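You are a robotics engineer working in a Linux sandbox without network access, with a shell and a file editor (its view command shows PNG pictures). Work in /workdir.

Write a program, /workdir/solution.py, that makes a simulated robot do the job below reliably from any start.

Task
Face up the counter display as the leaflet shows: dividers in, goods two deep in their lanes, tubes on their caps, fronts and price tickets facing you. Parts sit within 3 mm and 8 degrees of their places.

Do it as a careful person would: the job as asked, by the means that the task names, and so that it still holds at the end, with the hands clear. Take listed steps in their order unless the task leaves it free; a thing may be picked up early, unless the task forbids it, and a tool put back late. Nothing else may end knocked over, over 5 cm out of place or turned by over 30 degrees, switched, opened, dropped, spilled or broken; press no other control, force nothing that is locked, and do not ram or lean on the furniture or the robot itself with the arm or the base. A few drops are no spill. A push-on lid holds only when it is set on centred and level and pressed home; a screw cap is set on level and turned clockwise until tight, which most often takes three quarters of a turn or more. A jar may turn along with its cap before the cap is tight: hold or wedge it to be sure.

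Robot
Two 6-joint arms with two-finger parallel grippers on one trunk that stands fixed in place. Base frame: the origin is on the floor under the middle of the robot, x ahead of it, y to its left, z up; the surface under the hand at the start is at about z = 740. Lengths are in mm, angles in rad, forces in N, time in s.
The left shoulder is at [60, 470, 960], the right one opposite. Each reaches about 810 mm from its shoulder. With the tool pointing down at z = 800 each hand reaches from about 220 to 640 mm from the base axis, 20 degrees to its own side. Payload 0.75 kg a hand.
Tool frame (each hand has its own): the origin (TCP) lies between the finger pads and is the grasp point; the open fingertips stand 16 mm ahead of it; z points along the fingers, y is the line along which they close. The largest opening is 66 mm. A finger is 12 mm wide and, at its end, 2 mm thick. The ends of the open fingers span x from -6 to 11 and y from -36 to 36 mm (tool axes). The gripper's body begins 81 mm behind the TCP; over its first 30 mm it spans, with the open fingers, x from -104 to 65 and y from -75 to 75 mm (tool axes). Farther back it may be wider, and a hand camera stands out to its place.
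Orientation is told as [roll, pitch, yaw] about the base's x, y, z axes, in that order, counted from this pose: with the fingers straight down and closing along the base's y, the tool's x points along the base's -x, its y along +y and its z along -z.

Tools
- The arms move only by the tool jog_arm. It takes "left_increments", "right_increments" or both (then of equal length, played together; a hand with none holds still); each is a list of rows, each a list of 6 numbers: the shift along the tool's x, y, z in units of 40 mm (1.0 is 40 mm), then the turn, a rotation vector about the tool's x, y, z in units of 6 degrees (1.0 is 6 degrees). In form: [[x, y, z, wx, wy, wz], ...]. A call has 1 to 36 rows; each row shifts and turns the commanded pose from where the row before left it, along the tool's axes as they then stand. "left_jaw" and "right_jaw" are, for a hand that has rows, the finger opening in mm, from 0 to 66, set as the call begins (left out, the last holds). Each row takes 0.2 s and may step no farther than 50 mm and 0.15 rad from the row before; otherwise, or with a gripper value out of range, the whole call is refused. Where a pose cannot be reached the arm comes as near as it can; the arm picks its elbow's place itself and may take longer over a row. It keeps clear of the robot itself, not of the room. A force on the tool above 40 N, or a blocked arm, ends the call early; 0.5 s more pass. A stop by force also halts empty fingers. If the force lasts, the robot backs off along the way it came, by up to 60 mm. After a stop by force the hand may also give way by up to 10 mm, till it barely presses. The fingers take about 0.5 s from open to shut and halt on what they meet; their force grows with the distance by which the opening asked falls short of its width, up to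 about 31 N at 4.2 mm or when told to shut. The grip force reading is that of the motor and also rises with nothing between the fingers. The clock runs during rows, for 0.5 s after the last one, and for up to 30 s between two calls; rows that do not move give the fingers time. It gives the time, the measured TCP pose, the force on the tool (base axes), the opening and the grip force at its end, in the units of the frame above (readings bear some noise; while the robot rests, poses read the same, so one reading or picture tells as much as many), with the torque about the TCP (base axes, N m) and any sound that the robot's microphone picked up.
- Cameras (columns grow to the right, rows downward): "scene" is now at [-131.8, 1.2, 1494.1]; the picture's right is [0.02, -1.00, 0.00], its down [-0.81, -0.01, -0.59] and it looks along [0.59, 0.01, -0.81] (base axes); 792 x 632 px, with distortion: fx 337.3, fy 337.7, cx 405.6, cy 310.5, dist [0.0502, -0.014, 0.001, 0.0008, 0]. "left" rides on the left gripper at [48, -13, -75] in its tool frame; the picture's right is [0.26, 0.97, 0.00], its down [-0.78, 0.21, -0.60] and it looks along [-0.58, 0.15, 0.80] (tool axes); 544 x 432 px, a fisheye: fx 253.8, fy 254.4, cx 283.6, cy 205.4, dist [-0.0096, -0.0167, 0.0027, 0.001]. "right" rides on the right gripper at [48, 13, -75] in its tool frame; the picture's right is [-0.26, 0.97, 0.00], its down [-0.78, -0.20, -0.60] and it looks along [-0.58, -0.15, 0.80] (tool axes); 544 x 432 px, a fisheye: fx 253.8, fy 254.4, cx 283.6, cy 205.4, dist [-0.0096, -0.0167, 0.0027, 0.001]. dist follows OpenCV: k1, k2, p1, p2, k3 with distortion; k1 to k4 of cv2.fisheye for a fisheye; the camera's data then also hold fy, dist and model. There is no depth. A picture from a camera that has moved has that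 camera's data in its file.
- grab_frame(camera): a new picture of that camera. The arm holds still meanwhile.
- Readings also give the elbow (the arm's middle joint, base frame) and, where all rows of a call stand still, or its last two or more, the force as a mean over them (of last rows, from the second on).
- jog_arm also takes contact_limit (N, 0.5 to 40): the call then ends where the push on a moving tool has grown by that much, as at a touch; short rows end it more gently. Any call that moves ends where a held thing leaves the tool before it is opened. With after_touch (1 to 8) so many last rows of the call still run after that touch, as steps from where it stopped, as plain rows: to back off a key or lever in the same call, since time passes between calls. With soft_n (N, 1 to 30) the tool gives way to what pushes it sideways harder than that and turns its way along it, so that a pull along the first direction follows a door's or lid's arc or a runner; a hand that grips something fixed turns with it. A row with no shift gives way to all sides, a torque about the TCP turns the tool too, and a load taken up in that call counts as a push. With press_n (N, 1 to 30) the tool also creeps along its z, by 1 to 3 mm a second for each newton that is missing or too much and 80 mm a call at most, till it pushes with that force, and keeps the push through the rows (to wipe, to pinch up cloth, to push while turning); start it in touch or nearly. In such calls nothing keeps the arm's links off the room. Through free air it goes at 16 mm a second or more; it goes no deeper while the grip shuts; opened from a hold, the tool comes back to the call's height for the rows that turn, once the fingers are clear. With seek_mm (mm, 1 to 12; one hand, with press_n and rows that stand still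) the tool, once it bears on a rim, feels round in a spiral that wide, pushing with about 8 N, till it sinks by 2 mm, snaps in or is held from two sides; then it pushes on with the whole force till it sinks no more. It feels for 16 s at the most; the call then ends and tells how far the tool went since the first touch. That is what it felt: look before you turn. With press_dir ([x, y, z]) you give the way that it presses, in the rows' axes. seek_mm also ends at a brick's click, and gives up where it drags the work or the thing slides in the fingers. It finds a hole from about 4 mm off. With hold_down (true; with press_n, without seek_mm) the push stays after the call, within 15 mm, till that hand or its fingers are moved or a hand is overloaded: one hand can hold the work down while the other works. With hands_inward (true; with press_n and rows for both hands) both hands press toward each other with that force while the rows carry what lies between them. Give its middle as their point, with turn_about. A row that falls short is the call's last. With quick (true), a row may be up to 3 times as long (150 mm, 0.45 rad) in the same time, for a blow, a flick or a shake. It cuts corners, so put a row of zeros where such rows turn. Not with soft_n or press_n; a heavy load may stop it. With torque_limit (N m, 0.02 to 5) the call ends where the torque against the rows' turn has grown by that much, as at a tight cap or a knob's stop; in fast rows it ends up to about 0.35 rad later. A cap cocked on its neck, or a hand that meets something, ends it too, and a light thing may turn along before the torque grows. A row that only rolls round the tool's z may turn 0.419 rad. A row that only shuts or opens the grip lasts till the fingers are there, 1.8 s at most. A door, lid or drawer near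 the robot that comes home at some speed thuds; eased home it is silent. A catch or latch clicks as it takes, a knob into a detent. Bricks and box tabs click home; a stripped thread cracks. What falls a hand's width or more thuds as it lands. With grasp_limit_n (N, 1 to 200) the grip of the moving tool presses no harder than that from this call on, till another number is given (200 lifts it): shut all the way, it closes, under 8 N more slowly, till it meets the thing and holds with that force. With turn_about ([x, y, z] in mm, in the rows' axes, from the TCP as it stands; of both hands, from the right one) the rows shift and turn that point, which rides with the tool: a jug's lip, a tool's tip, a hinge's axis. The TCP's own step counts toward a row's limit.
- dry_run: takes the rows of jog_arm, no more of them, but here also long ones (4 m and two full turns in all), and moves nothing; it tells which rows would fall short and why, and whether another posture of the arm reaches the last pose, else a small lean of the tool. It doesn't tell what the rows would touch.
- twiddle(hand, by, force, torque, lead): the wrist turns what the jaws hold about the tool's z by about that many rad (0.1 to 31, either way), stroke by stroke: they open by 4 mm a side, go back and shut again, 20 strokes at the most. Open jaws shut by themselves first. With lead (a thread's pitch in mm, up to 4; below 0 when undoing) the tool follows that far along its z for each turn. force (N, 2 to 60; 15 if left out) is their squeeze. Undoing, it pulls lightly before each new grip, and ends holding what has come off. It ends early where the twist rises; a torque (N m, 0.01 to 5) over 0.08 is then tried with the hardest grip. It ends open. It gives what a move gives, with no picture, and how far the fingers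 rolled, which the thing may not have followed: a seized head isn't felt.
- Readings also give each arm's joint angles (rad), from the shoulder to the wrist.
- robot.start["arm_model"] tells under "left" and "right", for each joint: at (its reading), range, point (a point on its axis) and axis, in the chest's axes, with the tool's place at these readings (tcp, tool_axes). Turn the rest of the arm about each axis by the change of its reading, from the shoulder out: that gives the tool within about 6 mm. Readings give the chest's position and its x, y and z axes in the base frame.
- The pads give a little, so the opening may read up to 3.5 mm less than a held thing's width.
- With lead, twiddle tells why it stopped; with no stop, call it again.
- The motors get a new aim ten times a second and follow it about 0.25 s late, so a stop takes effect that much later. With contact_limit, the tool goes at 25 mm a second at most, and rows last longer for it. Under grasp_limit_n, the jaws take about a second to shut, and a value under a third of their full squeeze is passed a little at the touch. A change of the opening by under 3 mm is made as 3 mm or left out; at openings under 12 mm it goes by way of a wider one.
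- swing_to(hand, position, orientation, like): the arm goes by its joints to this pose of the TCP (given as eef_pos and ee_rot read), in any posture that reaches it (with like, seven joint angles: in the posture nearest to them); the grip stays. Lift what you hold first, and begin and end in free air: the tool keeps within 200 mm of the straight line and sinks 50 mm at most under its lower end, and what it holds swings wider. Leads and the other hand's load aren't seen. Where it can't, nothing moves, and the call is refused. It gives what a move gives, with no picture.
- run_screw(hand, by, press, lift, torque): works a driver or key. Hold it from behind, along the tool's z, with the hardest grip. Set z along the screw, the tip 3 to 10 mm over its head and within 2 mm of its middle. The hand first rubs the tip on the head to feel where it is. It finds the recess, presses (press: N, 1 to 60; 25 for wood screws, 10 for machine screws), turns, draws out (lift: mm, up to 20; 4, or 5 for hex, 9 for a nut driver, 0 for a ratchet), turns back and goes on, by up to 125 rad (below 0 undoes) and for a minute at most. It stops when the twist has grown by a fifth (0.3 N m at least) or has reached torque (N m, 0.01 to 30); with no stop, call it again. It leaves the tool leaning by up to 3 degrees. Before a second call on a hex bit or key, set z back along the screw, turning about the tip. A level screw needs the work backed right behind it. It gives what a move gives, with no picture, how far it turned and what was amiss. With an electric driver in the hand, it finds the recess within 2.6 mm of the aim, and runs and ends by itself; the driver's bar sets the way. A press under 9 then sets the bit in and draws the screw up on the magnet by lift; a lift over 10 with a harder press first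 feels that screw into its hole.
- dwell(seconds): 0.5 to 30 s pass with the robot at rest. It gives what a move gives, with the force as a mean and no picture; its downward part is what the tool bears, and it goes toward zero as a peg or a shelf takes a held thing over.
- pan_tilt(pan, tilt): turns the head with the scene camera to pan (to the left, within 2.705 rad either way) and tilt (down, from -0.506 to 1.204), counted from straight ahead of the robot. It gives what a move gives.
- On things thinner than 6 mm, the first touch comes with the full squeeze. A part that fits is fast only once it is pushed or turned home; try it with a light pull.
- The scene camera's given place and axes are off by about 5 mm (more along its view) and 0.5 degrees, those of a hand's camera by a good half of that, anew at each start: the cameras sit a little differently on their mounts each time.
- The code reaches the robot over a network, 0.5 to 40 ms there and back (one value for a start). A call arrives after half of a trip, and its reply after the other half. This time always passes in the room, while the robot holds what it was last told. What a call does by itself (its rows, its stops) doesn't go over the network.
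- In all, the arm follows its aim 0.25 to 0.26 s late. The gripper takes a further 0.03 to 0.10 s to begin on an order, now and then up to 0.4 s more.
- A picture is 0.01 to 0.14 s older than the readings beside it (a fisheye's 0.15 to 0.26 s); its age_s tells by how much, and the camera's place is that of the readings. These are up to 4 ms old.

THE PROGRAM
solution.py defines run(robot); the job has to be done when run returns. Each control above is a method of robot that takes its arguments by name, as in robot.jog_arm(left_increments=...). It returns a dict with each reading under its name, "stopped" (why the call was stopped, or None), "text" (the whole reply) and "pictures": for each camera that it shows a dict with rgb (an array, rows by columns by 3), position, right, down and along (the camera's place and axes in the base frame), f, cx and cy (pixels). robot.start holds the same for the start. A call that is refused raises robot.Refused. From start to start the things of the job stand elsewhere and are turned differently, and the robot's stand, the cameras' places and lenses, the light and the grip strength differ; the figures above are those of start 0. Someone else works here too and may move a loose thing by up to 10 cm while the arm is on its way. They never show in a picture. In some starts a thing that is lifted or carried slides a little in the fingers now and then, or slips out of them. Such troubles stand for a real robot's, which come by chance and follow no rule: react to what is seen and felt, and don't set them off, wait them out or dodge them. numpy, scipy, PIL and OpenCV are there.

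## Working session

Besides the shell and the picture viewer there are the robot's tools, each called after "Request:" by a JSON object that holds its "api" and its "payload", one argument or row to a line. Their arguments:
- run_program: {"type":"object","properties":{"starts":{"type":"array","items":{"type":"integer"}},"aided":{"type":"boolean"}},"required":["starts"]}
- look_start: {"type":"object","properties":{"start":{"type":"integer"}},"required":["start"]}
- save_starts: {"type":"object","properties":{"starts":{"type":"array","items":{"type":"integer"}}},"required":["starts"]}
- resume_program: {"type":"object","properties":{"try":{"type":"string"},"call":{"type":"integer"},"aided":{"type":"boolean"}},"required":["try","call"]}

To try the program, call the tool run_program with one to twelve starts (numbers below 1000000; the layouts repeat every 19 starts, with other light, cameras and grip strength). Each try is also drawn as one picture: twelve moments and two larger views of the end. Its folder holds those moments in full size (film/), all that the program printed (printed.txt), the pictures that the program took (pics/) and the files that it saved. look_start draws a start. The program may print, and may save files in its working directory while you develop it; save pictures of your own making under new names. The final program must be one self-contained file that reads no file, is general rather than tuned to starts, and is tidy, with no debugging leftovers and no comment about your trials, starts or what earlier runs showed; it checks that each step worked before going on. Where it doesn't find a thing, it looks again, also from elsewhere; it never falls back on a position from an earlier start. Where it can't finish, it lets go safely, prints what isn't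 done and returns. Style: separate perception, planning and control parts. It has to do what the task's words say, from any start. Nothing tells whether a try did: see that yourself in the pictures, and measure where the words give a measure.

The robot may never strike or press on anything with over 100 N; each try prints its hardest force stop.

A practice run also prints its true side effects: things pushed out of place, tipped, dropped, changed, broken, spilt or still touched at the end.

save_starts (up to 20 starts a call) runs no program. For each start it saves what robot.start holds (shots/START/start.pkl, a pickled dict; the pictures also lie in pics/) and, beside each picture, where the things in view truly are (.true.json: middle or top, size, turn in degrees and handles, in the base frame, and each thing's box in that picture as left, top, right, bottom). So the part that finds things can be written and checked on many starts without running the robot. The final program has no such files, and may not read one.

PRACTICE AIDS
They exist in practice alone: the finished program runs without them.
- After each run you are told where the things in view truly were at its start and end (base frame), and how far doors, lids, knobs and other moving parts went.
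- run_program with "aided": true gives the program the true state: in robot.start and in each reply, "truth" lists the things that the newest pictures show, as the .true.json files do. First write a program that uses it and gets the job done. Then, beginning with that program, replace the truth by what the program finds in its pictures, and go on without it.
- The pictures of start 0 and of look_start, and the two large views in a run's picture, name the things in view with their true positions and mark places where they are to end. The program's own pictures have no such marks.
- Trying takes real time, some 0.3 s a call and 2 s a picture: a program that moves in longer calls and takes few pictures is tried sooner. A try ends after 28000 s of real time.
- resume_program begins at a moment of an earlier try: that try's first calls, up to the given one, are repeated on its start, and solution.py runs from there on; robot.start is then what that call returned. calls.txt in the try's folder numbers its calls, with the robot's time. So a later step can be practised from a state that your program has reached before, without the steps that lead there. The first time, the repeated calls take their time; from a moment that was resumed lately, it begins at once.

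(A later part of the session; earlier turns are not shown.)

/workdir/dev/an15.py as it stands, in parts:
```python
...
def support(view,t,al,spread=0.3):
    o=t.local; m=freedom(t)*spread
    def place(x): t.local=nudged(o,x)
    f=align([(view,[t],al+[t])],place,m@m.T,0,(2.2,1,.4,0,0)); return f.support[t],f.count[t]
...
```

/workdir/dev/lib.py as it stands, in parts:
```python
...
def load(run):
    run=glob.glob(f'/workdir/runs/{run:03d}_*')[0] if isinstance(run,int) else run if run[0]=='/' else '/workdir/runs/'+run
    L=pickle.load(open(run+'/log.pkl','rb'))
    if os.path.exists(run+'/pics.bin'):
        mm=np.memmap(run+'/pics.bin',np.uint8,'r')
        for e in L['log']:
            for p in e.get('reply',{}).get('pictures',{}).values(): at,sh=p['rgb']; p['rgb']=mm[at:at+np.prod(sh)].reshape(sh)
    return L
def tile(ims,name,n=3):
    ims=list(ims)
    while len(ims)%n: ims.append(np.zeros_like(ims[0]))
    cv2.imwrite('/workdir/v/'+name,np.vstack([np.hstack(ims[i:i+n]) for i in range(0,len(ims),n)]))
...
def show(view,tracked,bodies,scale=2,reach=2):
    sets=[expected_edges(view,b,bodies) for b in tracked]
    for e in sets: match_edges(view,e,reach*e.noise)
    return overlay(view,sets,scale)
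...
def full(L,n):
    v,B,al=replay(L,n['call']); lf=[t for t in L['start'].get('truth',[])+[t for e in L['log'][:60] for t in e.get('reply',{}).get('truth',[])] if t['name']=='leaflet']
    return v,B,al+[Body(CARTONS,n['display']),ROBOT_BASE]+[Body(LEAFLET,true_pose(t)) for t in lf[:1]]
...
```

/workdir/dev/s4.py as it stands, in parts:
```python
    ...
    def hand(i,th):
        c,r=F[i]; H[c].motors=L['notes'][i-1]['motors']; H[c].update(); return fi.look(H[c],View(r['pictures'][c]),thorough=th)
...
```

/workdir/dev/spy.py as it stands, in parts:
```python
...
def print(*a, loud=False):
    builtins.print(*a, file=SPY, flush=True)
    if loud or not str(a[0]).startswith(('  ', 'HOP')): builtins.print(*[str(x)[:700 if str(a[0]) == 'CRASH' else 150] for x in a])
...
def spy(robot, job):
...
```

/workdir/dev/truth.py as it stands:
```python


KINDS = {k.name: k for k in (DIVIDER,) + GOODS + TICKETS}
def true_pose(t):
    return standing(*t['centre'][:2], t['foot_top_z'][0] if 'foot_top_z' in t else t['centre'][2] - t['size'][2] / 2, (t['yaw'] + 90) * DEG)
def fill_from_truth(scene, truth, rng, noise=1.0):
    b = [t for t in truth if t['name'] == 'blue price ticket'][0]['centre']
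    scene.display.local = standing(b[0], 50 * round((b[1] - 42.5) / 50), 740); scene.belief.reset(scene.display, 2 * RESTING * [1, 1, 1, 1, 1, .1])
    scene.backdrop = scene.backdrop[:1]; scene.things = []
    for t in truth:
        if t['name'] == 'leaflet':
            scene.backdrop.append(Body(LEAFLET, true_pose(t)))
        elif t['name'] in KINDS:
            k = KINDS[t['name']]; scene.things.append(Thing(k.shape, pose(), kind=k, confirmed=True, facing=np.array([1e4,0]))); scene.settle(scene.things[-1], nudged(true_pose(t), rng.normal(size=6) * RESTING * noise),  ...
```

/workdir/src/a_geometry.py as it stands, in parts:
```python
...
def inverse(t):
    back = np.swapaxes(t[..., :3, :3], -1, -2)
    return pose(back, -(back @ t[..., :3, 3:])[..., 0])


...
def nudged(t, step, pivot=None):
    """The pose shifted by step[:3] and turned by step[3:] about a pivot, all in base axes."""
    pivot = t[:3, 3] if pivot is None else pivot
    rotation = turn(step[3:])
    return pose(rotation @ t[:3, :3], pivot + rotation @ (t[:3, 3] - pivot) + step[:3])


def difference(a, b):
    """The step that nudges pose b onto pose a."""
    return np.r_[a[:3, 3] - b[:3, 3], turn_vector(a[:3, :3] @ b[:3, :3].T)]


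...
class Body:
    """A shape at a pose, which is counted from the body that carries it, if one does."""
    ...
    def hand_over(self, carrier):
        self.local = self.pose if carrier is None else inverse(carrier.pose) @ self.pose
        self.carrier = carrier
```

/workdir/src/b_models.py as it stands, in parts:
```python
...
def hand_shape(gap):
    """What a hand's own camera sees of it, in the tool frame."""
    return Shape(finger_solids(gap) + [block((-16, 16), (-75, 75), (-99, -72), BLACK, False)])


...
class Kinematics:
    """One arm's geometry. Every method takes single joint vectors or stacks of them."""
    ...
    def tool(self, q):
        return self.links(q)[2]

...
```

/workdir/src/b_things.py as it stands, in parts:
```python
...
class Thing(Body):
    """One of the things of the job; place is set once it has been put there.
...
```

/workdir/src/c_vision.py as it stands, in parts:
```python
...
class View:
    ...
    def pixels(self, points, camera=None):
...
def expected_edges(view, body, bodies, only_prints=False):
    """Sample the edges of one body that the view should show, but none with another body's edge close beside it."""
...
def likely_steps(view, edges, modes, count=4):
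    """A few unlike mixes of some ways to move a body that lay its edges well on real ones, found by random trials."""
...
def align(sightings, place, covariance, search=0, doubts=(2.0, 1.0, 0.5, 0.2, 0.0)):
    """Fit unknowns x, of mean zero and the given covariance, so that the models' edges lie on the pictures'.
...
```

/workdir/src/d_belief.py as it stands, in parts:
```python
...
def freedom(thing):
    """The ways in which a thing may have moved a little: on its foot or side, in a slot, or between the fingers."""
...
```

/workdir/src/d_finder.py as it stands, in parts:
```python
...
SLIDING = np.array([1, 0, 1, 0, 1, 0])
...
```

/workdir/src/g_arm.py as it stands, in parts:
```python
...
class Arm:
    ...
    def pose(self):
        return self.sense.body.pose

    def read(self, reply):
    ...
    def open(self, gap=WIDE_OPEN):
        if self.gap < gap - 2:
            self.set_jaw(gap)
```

```bash
cd /workdir; cat > dev/an39.py <<'EOF'
import glob,re,collections,numpy as np
n=0
for f in sorted(glob.glob('/workdir/runs/02[1-9]*/spy.txt')):
    run=f.split('/')[-2]
    if run[:3] in('025','026'): continue
    for h in open(f).read().split('HOP #')[1:]:
        L=h.split('\n'); prev=None
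        for l in L[1:]:
            m=re.match(r'  #(\d+) ([lr]) d .*\*(\D+)(\d+).*err (\S+) (\S+) (\S+) yaw (\S+)',l)
            if not m or 'in hand' in l: prev=None; continue
            e=np.linalg.norm(np.array(m.groups()[4:6],float)); n+=1
            if e>3.5 and 'ticket' not in L[0]: print(run,L[0][:28],L[0].split('->')[1][:17],L[0].split(')')[1][:24],'|',m[1],m[2],m[3],m[4],m.groups()[4:],'JUMP' in l)
print(n)
EOF
python dev/an39.py | cut -c1-200
```

```text
021_start27 342 t=747 navy tube           spot              r h194 tilt 62 az  90 l | 371 r nt 45 ('7.8', '0.6', '0.0', '1.8') True
021_start29 28 t=81 lane divider       [  groove 3          r h 47 tilt 30 az   0 l | 34 r ld 70 ('-0.6', '7.6', '0.6', '-0.2') False
021_start29 28 t=81 lane divider       [  groove 3          r h 47 tilt 30 az   0 l | 36 r ld 68 ('-0.6', '7.5', '0.6', '-0.1') False
022_start38 211 t=505 orange tube         back of lane 1    l h 92 tilt 62 az 105 l | 219 l ot 50 ('28.5', '16.7', '-0.4', '2.2') True
022_start40 61 t=146 lane divider         groove 2          r h 47 tilt  0 az 180 l | 65 r ld 87 ('1.3', '-5.7', '0.6', '0.2') False
022_start40 61 t=146 lane divider         groove 2          r h 47 tilt  0 az 180 l | 67 r ld 67 ('1.3', '-5.6', '0.5', '0.3') False
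024_start55 248 t=556 orange tube         back of lane 1    l h 92 tilt 68 az 105 l | 256 l ot 60 ('0.0', '5.1', '0.4', '-0.7') False
024_start59 62 t=149 lane divider         groove 2          r h 47 tilt  0 az 180 l | 67 r ld 85 ('1.7', '-6.4', '0.5', '0.2') False
024_start59 62 t=149 lane divider         groove 2          r h 47 tilt  0 az 180 l | 69 r ld 64 ('1.7', '-6.4', '0.5', '0.2') False
024_start59 417 t=954 navy tube           front of lane 2   r h201 tilt 25 az  90 l | 466 r nt 43 ('-4.6', '-0.2', '0.0', '-0.1') False
027_start64 315 t=724 navy tube           spot              r h201 tilt 25 az  90 l | 322 r nt 54 ('-3.3', '-1.2', '-0.4', '-0.1') False
027_start64 315 t=724 navy tube           spot              r h201 tilt 25 az  90 l | 324 r nt 49 ('-3.6', '-1.0', '-0.4', '-0.0') False
027_start64 584 t=1406 orange tube        spot              l h 92 tilt 68 az 105 l | 590 l ot 56 ('0.9', '4.6', '-0.4', '-0.6') False
027_start64 614 t=1477 orange tube        front of lane 1   r h191 tilt 25 az  90 l | 667 r ot 36 ('-4.9', '1.8', '-0.0', '0.0') False
027_start64 713 t=1684 navy tube          spot              l h 92 tilt 68 az   0 l | 738 l nt 37 ('2.0', '-8.7', '-0.0', '0.2') False
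027_start65 197 t=442 navy tube           spot              l h192 tilt 74 az  90 l | 218 l nt 34 ('12.0', '-3.7', '-1.0', '1.0') False
029_start71 211 t=424 navy tube           back of lane 2    l h196 tilt 38 az  90 l | 248 l nt 47 ('-5.8', '-16.2', '-0.0', '-0.5') False
029_start71 211 t=424 navy tube           back of lane 2    l h196 tilt 38 az  90 l | 250 l nt 35 ('-5.8', '-16.2', '-0.0', '-0.5') False
029_start71 419 t=921 orange tube         back of lane 1    l h 92 tilt 68 az  90 l | 423 l ot 52 ('-0.9', '7.1', '0.2', '-3.3') True
029_start71 419 t=921 orange tube         back of lane 1    l h 92 tilt 68 az  90 l | 425 l ot 40 ('-0.5', '6.2', '0.2', '-4.5') False
029_start73 397 t=856 white tube          back of lane 3    l h 92 tilt 68 az  15 l | 431 l wt 24 ('15.6', '4.5', '-0.0', '0.0') False
029_start73 397 t=856 white tube          back of lane 3    l h 92 tilt 68 az  15 l | 432 r wt 47 ('12.5', '11.6', '0.1', '6.8') True
029_start73 397 t=856 white tube          back of lane 3    l h 92 tilt 68 az  15 l | 434 l wt 14 ('12.5', '11.6', '0.1', '6.8') False
029_start77 735 t=1573 orange tube        front of lane 1   l h184 tilt 62 az  90 l | 794 l ot 23 ('-6.3', '-0.4', '-0.0', '-1.0') False
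4482
```

```bash
cd /workdir; awk '/^HOP #211 /,/^HOP #3/' runs/029_start71/spy.txt | cut -c1-185 | head -48; echo; awk '/^HOP #397 /,/^HOP #5/' runs/029_start73/spy.txt | cut -c1-185 | head -50
```

```text
HOP #211 t=424 navy tube          [282. 575.] -> back of lane 2   ( 194   40    0) l h196 tilt 38 az  90 lift 30 tw 0 lean 0 cost 10.1
  #215 s d 0.0/0.0 [D89 *nt82]  0.4s
  #216 l d 0.9/0.2 [D88 *nt62] err 0.5 1.0 0.4 yaw 0.4 tilt 0/0.0 at -74.0 473.5 0.4 0.4s
  #218 l d 0.1/0.1 [*nt75] err 0.5 1.0 0.5 yaw 0.4 tilt 0/0.0 at -74.0 473.5 0.5 0.2s
  holds: gap 8.2 (width 6.0) grip 33.0
  watcher far 349 az 29 elev 32 across 0.74
  #227 l d 1.0/0.2 [D74 ld25 wt45] err 0.9 21.9 -1.1 yaw -0.1 tilt 16/0.3 at 193.6 70.8 127.9 in hand 0.2 0.0 -0.1|-0.1 -0.2 -0.0 1.0s
  #228 r d 0.8/0.1 [D86 *nt94 ld44 wt31] err 0.5 0.5 -0.8 yaw -0.2 tilt 16/15.6 at 193.0 22.8 131.9 in hand -5.7 0.2 0.7|-0.2 15.3 -0.0 [nt JUMP 21] 3.0s
  watcher far 418 az 47 elev 44 across 0.52
  #234 l d 0.6/0.1 [D76] err -0.2 -5.7 -0.6 yaw 0.1 tilt 4/0.2 at 134.4 321.3 76.4 in hand -5.7 0.2 0.8|-0.2 15.3 -0.0 0.2s
  #235 r d 0.7/0.2 [D82 *nt71 ld41] err -0.5 0.8 -0.0 yaw 0.1 tilt 4/4.8 at 133.4 336.2 77.3 in hand -3.9 -0.0 0.8|-0.3 10.5 -0.1 [nt JUMP 6] 1.5s
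  NO WATCHER
  #241 l d 0.2/0.2 [D87] err -1.2 -9.9 0.8 yaw 0.1 tilt 7/0.3 at 115.7 327.4 74.8 in hand -3.9 -0.0 0.8|-0.3 10.5 -0.1 0.3s
  #243 l d 0.3/0.1 [D93] err -1.0 -8.5 0.5 yaw -0.7 tilt 7/0.1 at 123.6 350.0 12.5 in hand -3.9 -0.0 0.9|-0.3 10.5 -0.1 0.3s
  touch: pressure 0.4 -> 6.7 in 1, height 2.4 off 2.1 2.0
  #248 l d 0.2/0.0 [D81 *nt47] err -5.8 -16.2 -0.0 yaw -0.5 tilt 0/0.1 at 123.9 352.4 -0.0 0.9s
  #250 l d 0.3/0.1 [D79 *nt35] err -5.8 -16.2 -0.0 yaw -0.5 tilt 0/0.1 at 124.0 352.3 -0.0 0.9s
  DIVERTED
HOP #250 t=539 navy tube          [481. 454.] -> back of lane 2   ( 194   40    0) l h194 tilt 62 az  90 lift 30 tw 0 lean 0 cost 6.6
  #252 s d 0.0/0.0 [D87 *nt83]  [nt JUMP 17] 1.4s
  #253 l d 0.2/0.1 [D78 *nt55] err -0.3 1.2 -0.1 yaw -5.2 tilt 0/0.0 at 129.2 369.8 -0.1 0.5s
  TROUBLE #254 the navy tube has moved
Trying anew, for the navy tube has moved.
  #257 l d 0.4/0.1 [D70]  1.6s
  #259 l d 0.2/0.2 [D80]  0.5s
HOP #259 t=558 navy tube          [488. 471.] -> back of lane 2   ( 194   40    0) l h194 tilt 62 az  90 lift 30 tw 0 lean 0 cost 6.7
  #263 s d 0.0/0.0 [D89 *nt81]  0.4s
  #264 l d 0.4/0.1 [D83 *nt45] err 1.6 0.4 -0.3 yaw -0.2 tilt 0/0.1 at 131.1 368.8 -0.3 0.8s
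  #266 l d 0.4/0.1 [*nt48] err 1.6 0.3 -0.3 yaw -0.1 tilt 0/0.1 at 131.1 368.8 -0.3 0.9s
  holds: gap 7.4 (width 6.0) grip 33.1
  watcher far 387 az 23 elev 23 across 0.85
  #274 l d 0.8/0.2 [D73] err -0.7 0.8 -1.8 yaw 0.8 tilt 1/0.1 at 193.6 84.7 110.2 in hand -0.5 0.0 -0.6|0.2 0.1 0.3 0.5s
  #275 r d 1.1/0.3 [D78 *nt86 ld49] err -0.5 -0.2 0.1 yaw 0.7 tilt 1/0.8 at 194.0 82.5 112.1 in hand 0.8 -0.1 -1.5|0.2 0.8 0.4 0.7s
  #277 l d 0.6/0.1 [D77] err -0.7 -0.4 0.5 yaw -0.2 tilt 1/0.2 at 193.8 39.3 42.5 in hand 0.9 -0.1 -1.6|0.2 0.8 0.4 0.5s
  #278 r d 0.1/0.0 [D81 *nt69 ld41] err -0.6 0.1 0.2 yaw -0.2 tilt 1/0.1 at 193.9 40.2 42.2 in hand 0.6 -0.1 -1.5|0.2 0.6 0.4 1.0s
  #281 l d 0.3/0.1 [D79] err 0.0 0.2 0.7 yaw -0.1 tilt 1/0.6 at 195.2 38.7 34.7 in hand 0.6 -0.1 -1.6|0.2 0.6 0.4 0.5s
  #282 r d 0.1/0.0 [D81 *nt70 ld47] err 0.1 0.4 0.4 yaw -0.1 tilt 1/0.6 at 195.2 39.1 34.4 in hand 0.3 -0.1 -1.6|0.2 0.5 0.4 0.9s
  touch: pressure -0.5 -> 3.7 in 1, height 0.1 off 0.8 -1.8
  #286 l d 0.3/0.1 [D78] err -0.1 0.1 -0.2 yaw -0.0 tilt 1/0.3 at 194.6 40.2 31.8 in hand 0.4 -0.1 -1.6|0.2 0.5 0.4 0.5s
  #287 r d 0.2/0.0 [D81 *nt78 ld49] err 0.0 0.5 -0.2 yaw -0.0 tilt 1/0.4 at 194.8 40.8 31.8 in hand 0.4 -0.1 -1.7|0.3 0.4 0.5 0.7s
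  #289 l d 0.1/0.0 [D80] err 0.1 0.8 -0.2 yaw 0.0 tilt 1/0.3 at 194.8 39.6 32.8 in hand 0.4 -0.1 -1.7|0.3 0.4 0.5 0.8s
  #290 r d 0.2/0.0 [D80 *nt73 ld47] err 0.2 0.6 -0.1 yaw 0.0 tilt 1/0.4 at 195.0 39.2 32.9 in hand 0.5 -0.1 -1.8|0.3 0.5 0.5 0.6s
  touch: pressure -3.2 -> 5.9 in 2, height 0.1 off -0.7 -1.6
  #295 l d 0.1/0.0 [D79] err -0.1 -0.2 -0.6 yaw 0.2 tilt 1/0.3 at 194.4 39.4 32.4 in hand 0.5 -0.1 -1.8|0.3 0.5 0.5 0.5s
  #296 r d 0.3/0.0 [D81 *nt69 ld49] err 0.0 -0.0 -0.7 yaw 0.2 tilt 1/0.2 at 194.5 39.9 32.3 in hand 0.5 -0.2 -1.7|0.3 0.3 0.5 0.9s
  touch: pressure -3.7 -> 4.9 in 2, height -0.5 off -1.5 -1.5
  #301 l d 0.2/0.1 [D74 *nt51] err -0.3 -0.8 0.0 yaw 0.6 tilt 0/0.1 at 193.1 39.2 30.0 0.8s
  #302 r d 0.3/0.0 [D81 *nt80] err -0.4 -0.6 0.0 yaw 0.6 tilt 0/0.1 at 193.0 39.4 30.0 0.6s

HOP #397 t=856 white tube         [550.  65.] -> back of lane 3   ( 194  -40    0) l h 92 tilt 68 az  15 lift 30 tw 0 lean 0 cost 6.1
  #402 s d 0.0/0.0 [D82]  0.3s
  #403 l d 0.6/0.1 [D79 *wt64] err 0.6 -0.0 -0.0 yaw 0.0 tilt 0/0.2 at 195.0 -41.1 30.0 1.5s
  #405 l d 0.3/0.1 [D81 *wt72] err 0.5 -0.0 -0.0 yaw -0.1 tilt 0/0.2 at 194.9 -41.0 30.0 0.7s
  holds: gap 51.1 (width 53.0) grip 33.3
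  watcher far 376 az 49 elev 31 across 0.48
  #413 l d 0.5/0.2 [D84] err -0.0 0.2 -0.3 yaw 0.2 tilt 0/0.3 at 148.5 -50.9 105.7 in hand -1.0 0.0 0.1|0.2 -0.3 -0.0 0.7s
  #414 r d 0.7/0.1 [D73 *wt82] err -0.1 0.0 1.0 yaw 0.2 tilt 0/0.5 at 147.6 -51.5 107.0 in hand 0.2 0.1 -0.3|0.1 -1.0 -0.1 0.8s
  #416 l d 1.1/0.2 [D56] err 0.0 0.1 0.5 yaw 0.0 tilt 1/0.4 at 193.7 -38.8 42.5 in hand 0.2 0.1 -0.4|0.1 -1.0 -0.1 0.6s
  #417 r d 0.1/0.0 [D74 *wt75] err 7.3 2.2 0.2 yaw 0.0 tilt 1/7.8 at 211.6 -34.0 42.9 in hand 2.2 0.0 6.0|0.1 6.4 -0.2 [wt JUMP 8] 2.0s
  #420 l d 0.2/0.1 [D65] err 7.9 2.1 -0.8 yaw 0.2 tilt 7/1.1 at 193.7 -40.3 34.2 in hand 2.2 0.0 6.0|0.1 6.4 -0.2 0.6s
  #421 r d 0.2/0.0 [D75 *wt45] err 7.9 2.1 -0.9 yaw 0.2 tilt 7/1.1 at 192.8 -40.5 34.1 in hand 2.2 0.0 6.1|0.1 5.8 -0.1 1.3s
  touch: pressure 0.5 -> 5.5 in 1, height 1.0 off -0.4 1.1
  #426 l d 0.0/0.0 [D63] err 7.3 2.4 -1.1 yaw -0.0 tilt 6/0.6 at 193.8 -40.4 33.9 in hand 2.2 0.0 6.0|0.1 5.8 -0.1 0.6s
  #427 r d 0.2/0.0 [D75 *wt46] err 7.2 2.4 -1.2 yaw -0.0 tilt 6/0.5 at 193.5 -40.4 33.8 in hand 2.1 0.0 6.0|0.1 5.7 -0.1 1.1s
  touch: pressure -1.7 -> 3.3 in 1, height 1.1 off 1.1 -0.1
  #431 l d 0.5/0.1 [D82 *wt24] err 15.6 4.5 -0.0 yaw 0.0 tilt 0/0.2 at 194.0 -39.5 30.0 0.9s
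  #432 r d 0.3/0.1 [D69 *wt47] err 12.5 11.6 0.1 yaw 6.8 tilt 0/0.1 at 190.7 -32.3 30.1 [wt JUMP 8] 2.5s
  #434 l d 0.2/0.0 [D83 *wt14] err 12.5 11.6 0.1 yaw 6.8 tilt 0/0.1 at 190.7 -32.3 30.1 1.8s
  #435 r d 0.2/0.0 [D72 *wt74] err 1.3 0.5 0.3 yaw 1.6 tilt 0/0.1 at 179.6 -43.6 30.3 [wt JUMP 16] 1.6s
  PLACED believed -14.1 -3.6 0.3 2/0 true -15.3 -4.0 0.0 0/0
HOP #435 t=941 white tube         [534.  63.] -> back of lane 3   ( 194  -40    0) l h 92 tilt 62 az  15 lift 30 tw 0 lean 0 cost 5.5
  #438 s d 0.0/0.0 [D84]  0.6s
  #439 l d 0.3/0.1 [D74 *wt77] err 0.2 -0.7 0.3 yaw 1.3 tilt 0/0.1 at 178.4 -44.7 30.3 0.8s
  #441 l d 0.3/0.0 [D82 *wt66] err -0.1 -0.8 0.3 yaw 1.4 tilt 0/0.1 at 178.2 -44.8 30.3 1.4s
  holds: gap 50.7 (width 53.0) grip 32.2
  watcher far 407 az 55 elev 32 across 0.55
  #449 l d 0.3/0.1 [D84] err -0.6 0.1 -0.2 yaw 2.2 tilt 0/0.4 at 151.0 -51.2 110.8 in hand -1.0 0.0 0.0|0.2 -0.2 0.1 0.7s
  #450 r d 0.6/0.1 [D70 *wt70] err -0.6 0.1 0.6 yaw 2.2 tilt 0/0.8 at 149.5 -51.7 111.6 in hand -0.3 0.0 -0.2|0.2 -1.3 0.1 0.6s
  #452 l d 0.7/0.1 [D76] err -0.1 -0.0 1.2 yaw 2.1 tilt 1/0.1 at 194.0 -36.9 42.2 in hand -0.2 0.0 -0.3|0.2 -1.3 0.1 0.5s
  #453 r d 0.1/0.0 [D75 *wt65] err -0.1 1.0 0.4 yaw 2.1 tilt 1/0.2 at 194.2 -36.9 42.4 in hand -0.1 0.0 -0.4|0.1 -1.1 0.1 0.8s
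  #458 l d 0.0/0.0 [D70] err -0.2 0.8 1.3 yaw 2.4 tilt 1/0.9 at 195.0 -39.1 33.3 in hand -0.1 0.0 -0.4|0.1 -1.1 0.1 0.9s
  #459 r d 0.2/0.0 [D72 ld39 *wt61] err -0.4 0.8 0.4 yaw 2.4 tilt 1/1.1 at 195.2 -39.0 33.5 in hand -0.0 -0.0 -0.6|0.1 -0.9 0.1 0.9s
  touch: pressure -3.0 -> 8.0 in 2, height 1.4 off 1.7 -0.4
  #464 l d 0.2/0.0 [D67] err 0.4 0.5 0.8 yaw 2.2 tilt 1/0.7 at 194.5 -38.9 31.8 in hand -0.0 -0.0 -0.6|0.1 -0.9 0.1 0.5s
  #465 r d 0.2/0.0 [D72 ld47 *wt59] err 0.4 0.5 0.9 yaw 2.2 tilt 1/0.9 at 194.7 -38.9 32.0 in hand 0.1 -0.0 -0.7|0.1 -0.7 0.1 0.8s
  touch: pressure -2.7 -> 7.5 in 2, height 1.0 off 1.2 0.6
  #470 l d 0.1/0.0 [D68] err 0.5 0.5 1.1 yaw 3.1 tilt 1/1.3 at 195.3 -39.3 33.1 in hand 0.1 -0.0 -0.7|0.1 -0.7 0.1 0.6s
  #471 r d 0.1/0.0 [D72 ld44 *wt60] err 0.4 0.5 1.3 yaw 3.1 tilt 1/1.3 at 195.1 -39.4 33.3 in hand 0.3 -0.1 -1.0|0.0 -0.7 0.1 1.3s
  touch: pressure -1.9 -> 3.6 in 1, height 1.4 off 0.7 0.1
  #475 l d 0.4/0.1 [D82 *wt62] err -0.3 -0.4 0.0 yaw 2.9 tilt 0/0.2 at 194.1 -40.5 30.0 0.7s
  #476 r d 0.1/0.0 [D66 *wt55] err -0.2 -0.5 0.0 yaw 2.8 tilt 0/0.2 at 194.2 -40.5 30.0 0.9s
  #478 l d 0.3/0.1 [D87 *wt61] err -0.2 -0.5 0.0 yaw 2.8 tilt 0/0.2 at 194.2 -40.6 30.0 0.9s
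  #479 r d 0.0/0.0 [D72 *wt65] err -0.2 -0.5 0.0 yaw 2.7 tilt 0/0.2 at 194.2 -40.6 30.0 1.1s
  PLACED believed 0.5 -0.6 0.0 -0/0 true 0.7 -0.1 0.0 -3/0
HOP #479 t=1022 navy tube          [ 567. -144.] -> spot             ( -74  -86  -26) r h 92 tilt 56 az 165 lift 30 tw 0 lean 0 cost 15.4
  #486 s d 0.0/0.0 [D91 *nt95]  0.3s
  #487 r d 0.5/0.2 [D83 *nt74 wt39] err 1.4 -0.3 -0.4 yaw 0.9 tilt 0/0.1 at 211.8 -251.4 -0.4 0.5s
  #489 r d 0.3/0.0 [D79 *nt62] err 1.3 -0.4 -0.4 yaw 0.8 tilt 0/0.0 at 211.7 -251.5 -0.4 1.1s
  holds: gap 50.5 (width 52.7) grip 33.0
```

```bash
cd /workdir; export OMP_NUM_THREADS=1 OPENBLAS_NUM_THREADS=1; cat > /tmp/b.py <<'EOF'
exec(open('/workdir/dev/lib.py').read())
L=load('029_start73'); N={n['call']:n for n in L['notes'] if n['kind']=='pic'}
v,B,al=full(L,N[417]); kind=KINDS['white tube']
prev=[p for k,p,m in N[416]['things'] if k=='white tube' and p[2,3]>775][0]
b=[b for b in B if b.shape is kind.shape and b.pose[2,3]>775][0]; false=b.local
q,g=N[417]['arms']['left']; hand=Body(hand_shape(round(g)),Kinematics('left').tool(q)); around=[a for a in al if a is not b]
thing=Thing(kind.shape,prev,kind=kind); thing.hand_over(hand); bodies=around+[thing]; modes=freedom(thing); start=thing.local; ims=[]
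def fit_from(origin,k,doubts=(2.0,1.0,0.5,0.2,0.0)):
    def place(x): thing.local=nudged(origin,x)
    f=align([(v,[thing],bodies)],place,k*k*modes@modes.T,0,doubts)
    print('%.2f %d'%(f.support[thing],f.count[thing]),np.round(difference(thing.pose,prev)*[1,1,1,57,57,57],1))
def crop():
    im=show(v,[thing],bodies,4); c=(v.pixels(thing.centre)*4).astype(int); ims.append(im[max(c[1]-330,0):,max(c[0]-300,0):][:660,:600])
fit_from(start,1.6,(2.2,1,.4,0,0)); crop(); o=thing.local
fit_from(o,2); thing.local=o
for step in list(likely_steps(v,expected_edges(v,thing,bodies),12*modes*SLIDING)): fit_from(nudged(o,step),2)
thing.local=inverse(hand.pose)@false; crop(); tile(ims,'a.png',2)
EOF
python /tmp/b.py
```

```text
0.57 59 [-0.4 -0.1 -0.2 -0.1  0.3 -0. ]
0.55 58 [-0.5 -0.1 -0.3 -0.1  0.3 -0.1]
0.51 60 [ 0.3  0.1 -0.9 -0.1  0.2 -0.1]
0.51 61 [-2.  -0.5 -0.4 -0.1  0.7 -0.1]
0.62 46 [ 8.4  2.4  0.8  1.1 -3.5 -0. ]
0.74 43 [ 25.5   6.9   3.6   2.9 -10.7  -0. ]
```

View /workdir/v/a.png

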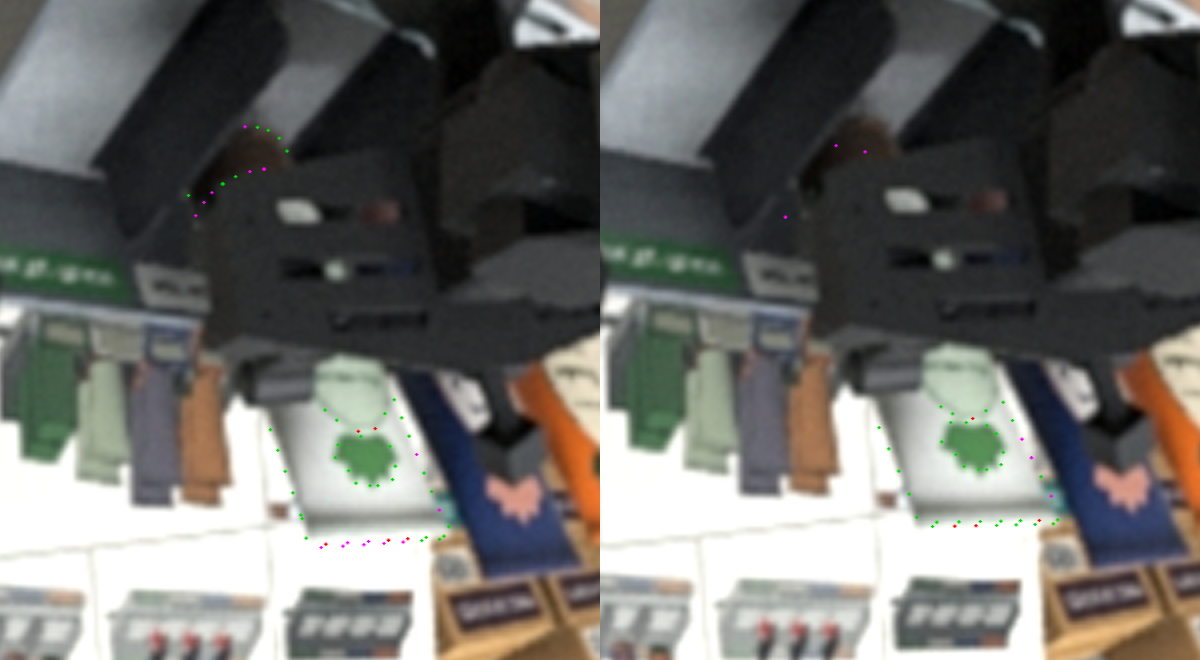

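```bash
cd /workdir; export OMP_NUM_THREADS=1 OPENBLAS_NUM_THREADS=1; cat > dev/t15.py <<'EOF'
import pickle,numpy as np
D=pickle.load(open('dev/t11_0.pkl','rb'))+pickle.load(open('dev/t11_1.pkl','rb'))
def rule(c,alpha,pen=0.12,gain=0.06,floor=0.38,below=0.6):
    s,n,e,m=c['first']
    if s>=0.7: return e,0
    sc=lambda su,cn: su*cn/max(cn,25,alpha*n)
    fits=[(sc(su,cn)-pen*(k!='zero'),er) for k,su,cn,er,mv in c['cand'] if k!='far']
    if max(max(fits)[0],s)<below: fits+=[(sc(su,cn)-pen,er) for k,su,cn,er,mv in c['cand'] if k=='far']
    best=max(fits)
    if best[0]<max(s+gain,floor): return (e if s>=0.38 else c['up']),0
    return best[1],1
def table(**kw):
    out=[]
    for grp,f in (('divhi',lambda c:'div' in c['name'] and c['at'][2]>70),('divlo',lambda c:'div' in c['name'] and c['at'][2]<=70),('goodshi',lambda c:'div' not in c['name'] and c['at'][2]>70),('goodslo',lambda c:'div' not in c['name'] and c['at'][2]<=70)):
        for lo,hi in ((0,0),(7,13),(15,30)):
            cs=[c for c in D if f(c) and lo<=c['up']<=hi]; r=[rule(c,**kw) for c in cs]
            out.append('%s%d %d(%d)'%(grp,lo,sum(x[0]>4.5 for x in r),sum(x[0]>4.5 and x[1] for x in r)))
    print(kw,' | '.join(out))
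for a in (0,0.8,0.9,1.0): table(alpha=a)
for a in (0.9,1.0): table(alpha=a,pen=0.08); table(alpha=a,pen=0.05,below=0.65)
EOF
python dev/t15.py
```

```text
{'alpha': 0} divhi0 0(0) | divhi7 2(0) | divhi15 2(0) | divlo0 6(6) | divlo7 54(7) | divlo15 62(3) | goodshi0 0(0) | goodshi7 1(0) | goodshi15 2(0) | goodslo0 0(0) | goodslo7 14(1) | goodslo15 11(3)
{'alpha': 0.8} divhi0 0(0) | divhi7 2(0) | divhi15 2(0) | divlo0 4(4) | divlo7 59(6) | divlo15 68(1) | goodshi0 0(0) | goodshi7 1(0) | goodshi15 2(0) | goodslo0 0(0) | goodslo7 14(1) | goodslo15 11(3)
{'alpha': 0.9} divhi0 0(0) | divhi7 3(0) | divhi15 2(0) | divlo0 2(2) | divlo7 66(5) | divlo15 73(1) | goodshi0 0(0) | goodshi7 1(0) | goodshi15 2(0) | goodslo0 0(0) | goodslo7 14(1) | goodslo15 13(3)
{'alpha': 1.0} divhi0 0(0) | divhi7 3(0) | divhi15 3(0) | divlo0 1(1) | divlo7 74(5) | divlo15 79(0) | goodshi0 0(0) | goodshi7 1(0) | goodshi15 2(0) | goodslo0 0(0) | goodslo7 17(0) | goodslo15 15(2)
{'alpha': 0.9, 'pen': 0.08} divhi0 0(0) | divhi7 2(0) | divhi15 1(0) | divlo0 4(4) | divlo7 53(8) | divlo15 63(3) | goodshi0 0(0) | goodshi7 1(0) | goodshi15 2(0) | goodslo0 0(0) | goodslo7 9(1) | goodslo15 11(3)
{'alpha': 0.9, 'pen': 0.05, 'below': 0.65} divhi0 0(0) | divhi7 1(0) | divhi15 1(0) | divlo0 7(7) | divlo7 49(10) | divlo15 57(8) | goodshi0 0(0) | goodshi7 1(0) | goodshi15 1(0) | goodslo0 0(0) | goodslo7 8(1) | goodslo15 9(3)
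{'alpha': 1.0, 'pen': 0.08} divhi0 0(0) | divhi7 3(0) | divhi15 1(0) | divlo0 5(5) | divlo7 59(6) | divlo15 70(3) | goodshi0 0(0) | goodshi7 1(0) | goodshi15 2(0) | goodslo0 0(0) | goodslo7 11(0) | goodslo15 13(2)
{'alpha': 1.0, 'pen': 0.05, 'below': 0.65} divhi0 0(0) | divhi7 1(0) | divhi15 1(0) | divlo0 6(6) | divlo7 54(8) | divlo15 63(4) | goodshi0 0(0) | goodshi7 1(0) | goodshi15 1(0) | goodslo0 0(0) | goodslo7 9(0) | goodslo15 9(2)
```

```bash
cd /workdir; awk '/^HOP #211 /,/^HOP #3/' runs/022_start38/spy.txt | cut -c1-185 | head -16; awk '/^HOP #248 /,/^HOP #3/' runs/024_start55/spy.txt | cut -c1-185 | head -8;  awk '/^HOP #584 /,/^HOP #7/' runs/027_start64/spy.txt | cut -c1-185 | head -8; awk '/^HOP #342 /,/^HOP #4/' runs/021_start27/spy.txt | cut -c1-185 | head -18; awk '/^HOP #735 /,/^HOP #8/' runs/029_start77/spy.txt | cut -c1-185 | head -32
```

```text
HOP #211 t=505 orange tube        [470. 240.] -> back of lane 1   ( 194  120    0) l h 92 tilt 62 az 105 lift 30 tw 0 lean 0 cost 5.9
  #216 s d 0.0/0.0 [D94]  2.0s
  #217 l d 0.0/0.1 [D81 *ot62] err 0.7 -0.2 -0.3 yaw -0.6 tilt 0/0.0 at 57.7 288.9 -0.3 1.9s
  #219 l d 0.6/0.1 [D89 *ot50] err 28.5 16.7 -0.4 yaw 2.2 tilt 0/0.0 at 85.5 305.8 -0.4 [ot JUMP 33] 5.6s
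  TROUBLE #220 the orange tube has moved
Trying anew, for the orange tube has moved.
  #222 l d 0.7/0.0 [D84]  [ot JUMP 33] 13.7s
  #225 l d 0.4/0.1 [D81 nt37]  2.3s
HOP #225 t=550 orange tube        [470. 240.] -> back of lane 1   ( 194  120    0) l h 92 tilt 62 az 105 lift 30 tw 0 lean 0 cost 6.1
  #229 s d 0.0/0.0 [D94]  0.9s
  #230 l d 0.8/0.2 [D79 *ot61] err 0.5 -0.3 -0.4 yaw 0.0 tilt 0/0.0 at 57.6 288.8 -0.4 1.0s
  #232 l d 0.4/0.1 [D91 *ot51] err 0.6 -0.5 -0.4 yaw -0.1 tilt 0/0.0 at 57.6 288.6 -0.4 2.5s
  holds: gap 38.1 (width 36.7) grip 31.3
  watcher far 322 az 24 elev 34 across 0.82
  #241 l d 0.6/0.1 [D61] err -1.1 0.5 -0.3 yaw 0.1 tilt 0/0.3 at 183.4 163.6 110.7 in hand -0.4 0.0 0.7|0.2 0.0 0.3 0.9s
  #242 r d 0.8/0.0 [D87 *ot95] err -0.7 0.0 0.2 yaw 0.0 tilt 0/0.3 at 183.9 162.8 111.2 in hand 0.1 -0.1 1.0|0.2 0.2 0.4 1.7s
HOP #248 t=556 orange tube        [342. 369.] -> back of lane 1   ( 194  120    0) l h 92 tilt 68 az 105 lift 30 tw 0 lean 0 cost 3.2
  #253 s d 0.0/0.0 [D90 *ot93]  1.6s
  #254 l d 0.7/0.2 [D81 *ot65] err -0.3 0.4 0.4 yaw -0.1 tilt 0/0.0 at -16.3 272.9 0.4 1.6s
  #256 l d 0.3/0.1 [D84 *ot60] err 0.0 5.1 0.4 yaw -0.7 tilt 0/0.0 at -15.9 277.6 0.4 3.4s
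  holds: gap 38.8 (width 36.7) grip 27.4
  watcher far 308 az 34 elev 35 across 0.77
  #266 l d 0.7/0.1 [D86] err -1.8 3.9 0.0 yaw -0.0 tilt 0/0.5 at 181.0 165.9 106.0 in hand 0.7 0.0 -0.7|-0.2 0.3 -0.1 0.8s
  #267 r d 1.7/0.3 [D86 *ot98] err -0.6 0.3 0.8 yaw -0.0 tilt 0/0.7 at 182.5 161.7 106.8 in hand 2.7 -0.1 2.4|-0.2 0.7 -0.1 1.3s
HOP #584 t=1406 orange tube        [419. 177.] -> spot             (  84  307  -11) l h 92 tilt 68 az 105 lift 30 tw 0 lean 0 cost 10.3
  #587 s d 0.0/0.0 [D86 *ot93]  0.5s
  #588 l d 1.8/0.1 [D85 *ot68] err 0.1 1.8 -0.4 yaw 0.6 tilt 0/0.1 at 63.0 478.1 -0.4 2.0s
  #590 l d 0.6/0.1 [D85 *ot56] err 0.9 4.6 -0.4 yaw -0.6 tilt 0/0.1 at 63.7 481.0 -0.4 2.6s
  holds: gap 38.6 (width 36.7) grip 29.9
  watcher far 381 az -7 elev 22 across 0.91
  #601 l d 1.0/0.2 [D87] err -0.0 5.1 -0.6 yaw -1.0 tilt 0/0.2 at 80.1 352.7 45.4 in hand 0.8 0.0 0.0|0.3 -0.1 -0.0 1.1s
  #602 r d 1.4/0.2 [D85 *ot97] err 0.3 1.1 -0.7 yaw -1.0 tilt 0/0.4 at 80.5 348.3 45.3 in hand 2.2 -0.0 3.6|0.3 0.2 -0.0 2.1s
HOP #342 t=747 navy tube          [ 680. -198.] -> spot             ( -66  -82  104) r h194 tilt 62 az  90 lift 30 tw 35 lean 0 cost 12.5
  #348 s d 0.0/0.0 [D90 *nt83]  0.3s
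  #349 r d 0.7/0.0 [D75 *nt75 nt44 wt47] err 1.5 -0.5 -0.5 yaw 0.3 tilt 0/0.1 at 269.7 -152.2 -0.5 0.6s
  #351 r d 0.4/0.1 [D76 *nt70 nt38] err 1.4 -0.6 -0.5 yaw 0.5 tilt 0/0.1 at 269.7 -152.3 -0.5 0.9s
  holds: gap 7.2 (width 6.0) grip 24.7
  watcher far 341 az -50 elev 14 across 0.87
  #361 r d 0.9/0.2 [D79 ld33] err -3.6 -4.7 -1.1 yaw 0.6 tilt 4/0.1 at -109.0 -90.2 53.9 in hand -1.1 0.0 -0.0|0.3 0.4 0.5 1.5s
  #362 l d 0.7/0.1 [D92 *nt92] err 2.1 -3.1 -0.8 yaw 0.6 tilt 4/3.7 at -97.2 -86.9 54.4 in hand -1.3 -0.0 0.1|0.3 4.0 0.6 [nt JUMP 6] 0.7s
  #364 r d 0.3/0.1 [D81 ld40] err 1.7 -2.3 0.0 yaw 0.4 tilt 2/0.5 at -64.1 -77.4 13.0 in hand -1.3 -0.0 0.1|0.3 4.0 0.6 0.9s
  #365 l d 0.4/0.1 [D91 *nt82] err 2.5 -2.1 -0.3 yaw 0.3 tilt 2/0.9 at -62.7 -77.0 12.7 in hand -1.5 -0.0 0.5|0.2 4.4 0.7 0.7s
  touch: pressure -1.3 -> 7.6 in 2, height -0.1 off 1.3 -0.2
  #371 r d 0.1/0.0 [D80 *nt45 ld44] err 7.8 0.6 0.0 yaw 1.8 tilt 0/0.0 at -61.8 -76.0 0.0 [nt JUMP 7] 3.3s
  #372 l d 0.7/0.1 [D91 *nt91] err 1.2 -1.9 0.0 yaw -0.2 tilt 0/0.0 at -68.3 -78.5 0.0 [nt JUMP 7] 2.2s
  #374 r d 0.2/0.0 [D82 *nt57 ld36] err 0.6 -1.2 0.0 yaw -0.3 tilt 0/0.0 at -68.9 -77.8 0.0 1.9s
  #375 l d 0.2/0.0 [D91 *nt91] err 0.6 -1.2 0.0 yaw -0.4 tilt 0/0.0 at -68.9 -77.9 0.0 0.8s
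  #381 r d 0.1/0.0 [D85]  1.8s
HOP #381 t=858 green serum box    [ 421. -474.] -> spot             (  13 -429 -150) r h116 tilt  0 az  90 lift 30 tw 0 lean 0 cost 6.8
  #385 s d 0.0/0.0 [D89 *gsb82]  0.5s
HOP #735 t=1573 orange tube        [342.  60.] -> front of lane 1  ( 137  120    0) l h184 tilt 62 az  90 lift 30 tw 0 lean 0 cost 4.3
  #742 s d 0.0/0.0 [D87]  0.2s
  #743 l d 1.0/0.3 [D88 *ot59] err 1.2 -1.2 0.1 yaw -0.5 tilt 0/0.2 at -70.2 61.1 0.1 1.6s
  #745 l d 0.1/0.0 [D91 *ot53 wt50] err 1.1 -1.2 0.1 yaw -0.4 tilt 0/0.2 at -70.3 61.1 0.1 1.4s
  holds: gap 7.2 (width 6.0) grip 24.8
  watcher far 216 az 15 elev 15 across 0.93
  #756 l d 0.7/0.1 [D66] err -6.4 -1.0 -0.2 yaw -0.1 tilt 5/0.4 at 135.4 165.9 114.8 in hand 0.1 0.0 0.3|0.4 0.3 0.0 0.9s
  #757 r d 0.8/0.1 [D91 *ot75] err -6.1 -1.7 -0.8 yaw -0.2 tilt 5/1.1 at 135.9 163.7 114.2 in hand -0.8 -0.1 0.1|0.3 1.2 0.2 1.3s
  #759 l d 0.2/0.1 [D97] err -5.2 -1.7 -0.2 yaw 0.1 tilt 4/0.3 at 138.2 121.7 43.8 in hand -0.8 -0.1 0.2|0.3 1.2 0.2 1.1s
  #760 r d 0.1/0.0 [D92 *ot74] err -4.8 -0.8 -0.2 yaw 0.0 tilt 4/0.8 at 138.9 122.3 43.8 in hand -0.4 -0.2 1.0|0.3 0.8 0.3 0.7s
  #764 l d 0.2/0.0 [D98] err -4.9 -0.7 0.0 yaw -0.2 tilt 4/0.9 at 138.6 119.7 35.0 in hand -0.4 -0.2 1.1|0.3 0.8 0.3 1.0s
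  #765 r d 0.1/0.0 [D91 *ot71] err -4.6 -0.0 -0.1 yaw -0.3 tilt 4/1.0 at 139.1 121.3 34.9 in hand -0.4 -0.3 1.3|0.3 0.2 0.5 0.8s
  #771 l d 0.2/0.0 [D98] err -4.0 -0.5 -0.2 yaw -0.1 tilt 4/0.4 at 138.8 119.4 33.8 in hand -0.4 -0.3 1.4|0.3 0.2 0.5 1.2s
  #772 r d 0.1/0.0 [D91 *ot73] err -3.7 -0.7 -0.3 yaw -0.2 tilt 4/0.6 at 139.4 119.2 33.7 in hand -0.5 -0.4 1.5|0.3 0.2 0.7 1.0s
  #774 l d 0.1/0.0 [D96] err -4.1 -0.4 0.1 yaw -0.8 tilt 3/0.2 at 138.4 119.7 33.1 in hand -0.5 -0.4 1.5|0.3 0.2 0.7 1.6s
  #775 r d 0.0/0.0 [D91 *ot77] err -2.7 -0.4 0.0 yaw -0.9 tilt 3/0.4 at 139.0 119.8 33.0 in hand -0.6 -0.6 1.6|0.3 0.2 0.8 1.0s
  #777 l d 0.3/0.1 [D94] err -3.7 -0.9 -0.8 yaw -0.9 tilt 3/0.2 at 137.7 119.1 33.2 in hand -0.5 -0.6 1.7|0.3 0.2 0.8 1.4s
  #778 r d 0.0/0.0 [D90 *ot76] err -3.4 0.1 -0.7 yaw -1.0 tilt 3/0.4 at 138.2 118.8 33.3 in hand -0.6 -0.7 1.4|0.3 0.4 1.0 1.1s
  touch: pressure 1.4 -> 5.8 in 1, height 0.3 off -1.1 -1.7
  #784 l d 0.2/0.0 [D95] err -2.7 -1.0 -0.5 yaw -1.1 tilt 2/0.1 at 137.6 120.1 32.5 in hand -0.6 -0.7 1.4|0.3 0.4 1.0 1.7s
  #785 r d 0.0/0.0 [D91 *ot79] err -2.5 0.1 -0.4 yaw -1.1 tilt 2/0.3 at 138.0 120.4 32.6 in hand -0.4 -0.7 1.3|0.3 0.3 1.1 0.9s
  touch: pressure -3.1 -> 6.5 in 2, height 0.7 off -0.4 -1.4
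  #789 l d 0.2/0.0 [D96] err -2.0 -0.6 -0.3 yaw -0.2 tilt 2/0.1 at 137.2 119.5 32.7 in hand -0.4 -0.8 1.4|0.3 0.3 1.1 1.3s
  #790 r d 0.0/0.0 [D91 *ot79] err -1.8 -0.5 -0.2 yaw -0.3 tilt 2/0.1 at 137.6 119.6 32.8 in hand -0.4 -0.8 1.2|0.3 0.3 1.2 0.8s
  touch: pressure -0.6 -> 4.0 in 1, height 0.7 off 0.3 -1.4
  #794 l d 0.2/0.1 [D89 *ot23] err -6.3 -0.4 -0.0 yaw -1.0 tilt 0/0.2 at 137.1 118.6 30.0 2.4s
  #795 r d 0.1/0.0 [D92 *ot89] err -2.1 -0.4 -0.0 yaw -2.5 tilt 0/0.2 at 141.2 118.6 30.0 0.9s
  #797 l d 0.3/0.1 [D89 *ot69] err -0.9 0.0 -0.0 yaw -1.4 tilt 0/0.2 at 142.5 119.0 30.0 1.1s
  #798 r d 0.1/0.0 [D92 *ot93] err -0.8 0.0 -0.0 yaw -1.6 tilt 0/0.2 at 142.6 119.1 30.0 0.9s
  PLACED believed 5.8 -0.9 -0.0 -1/0 true 6.6 -1.0 0.0 1/0
HOP #798 t=1702 orange tube        [555. 117.] -> front of lane 1  ( 137  120    0) l h185 tilt 50 az  90 lift 30 tw 0 lean 0 cost 3.2
  #803 s d 0.0/0.0 [D89]  0.1s
```

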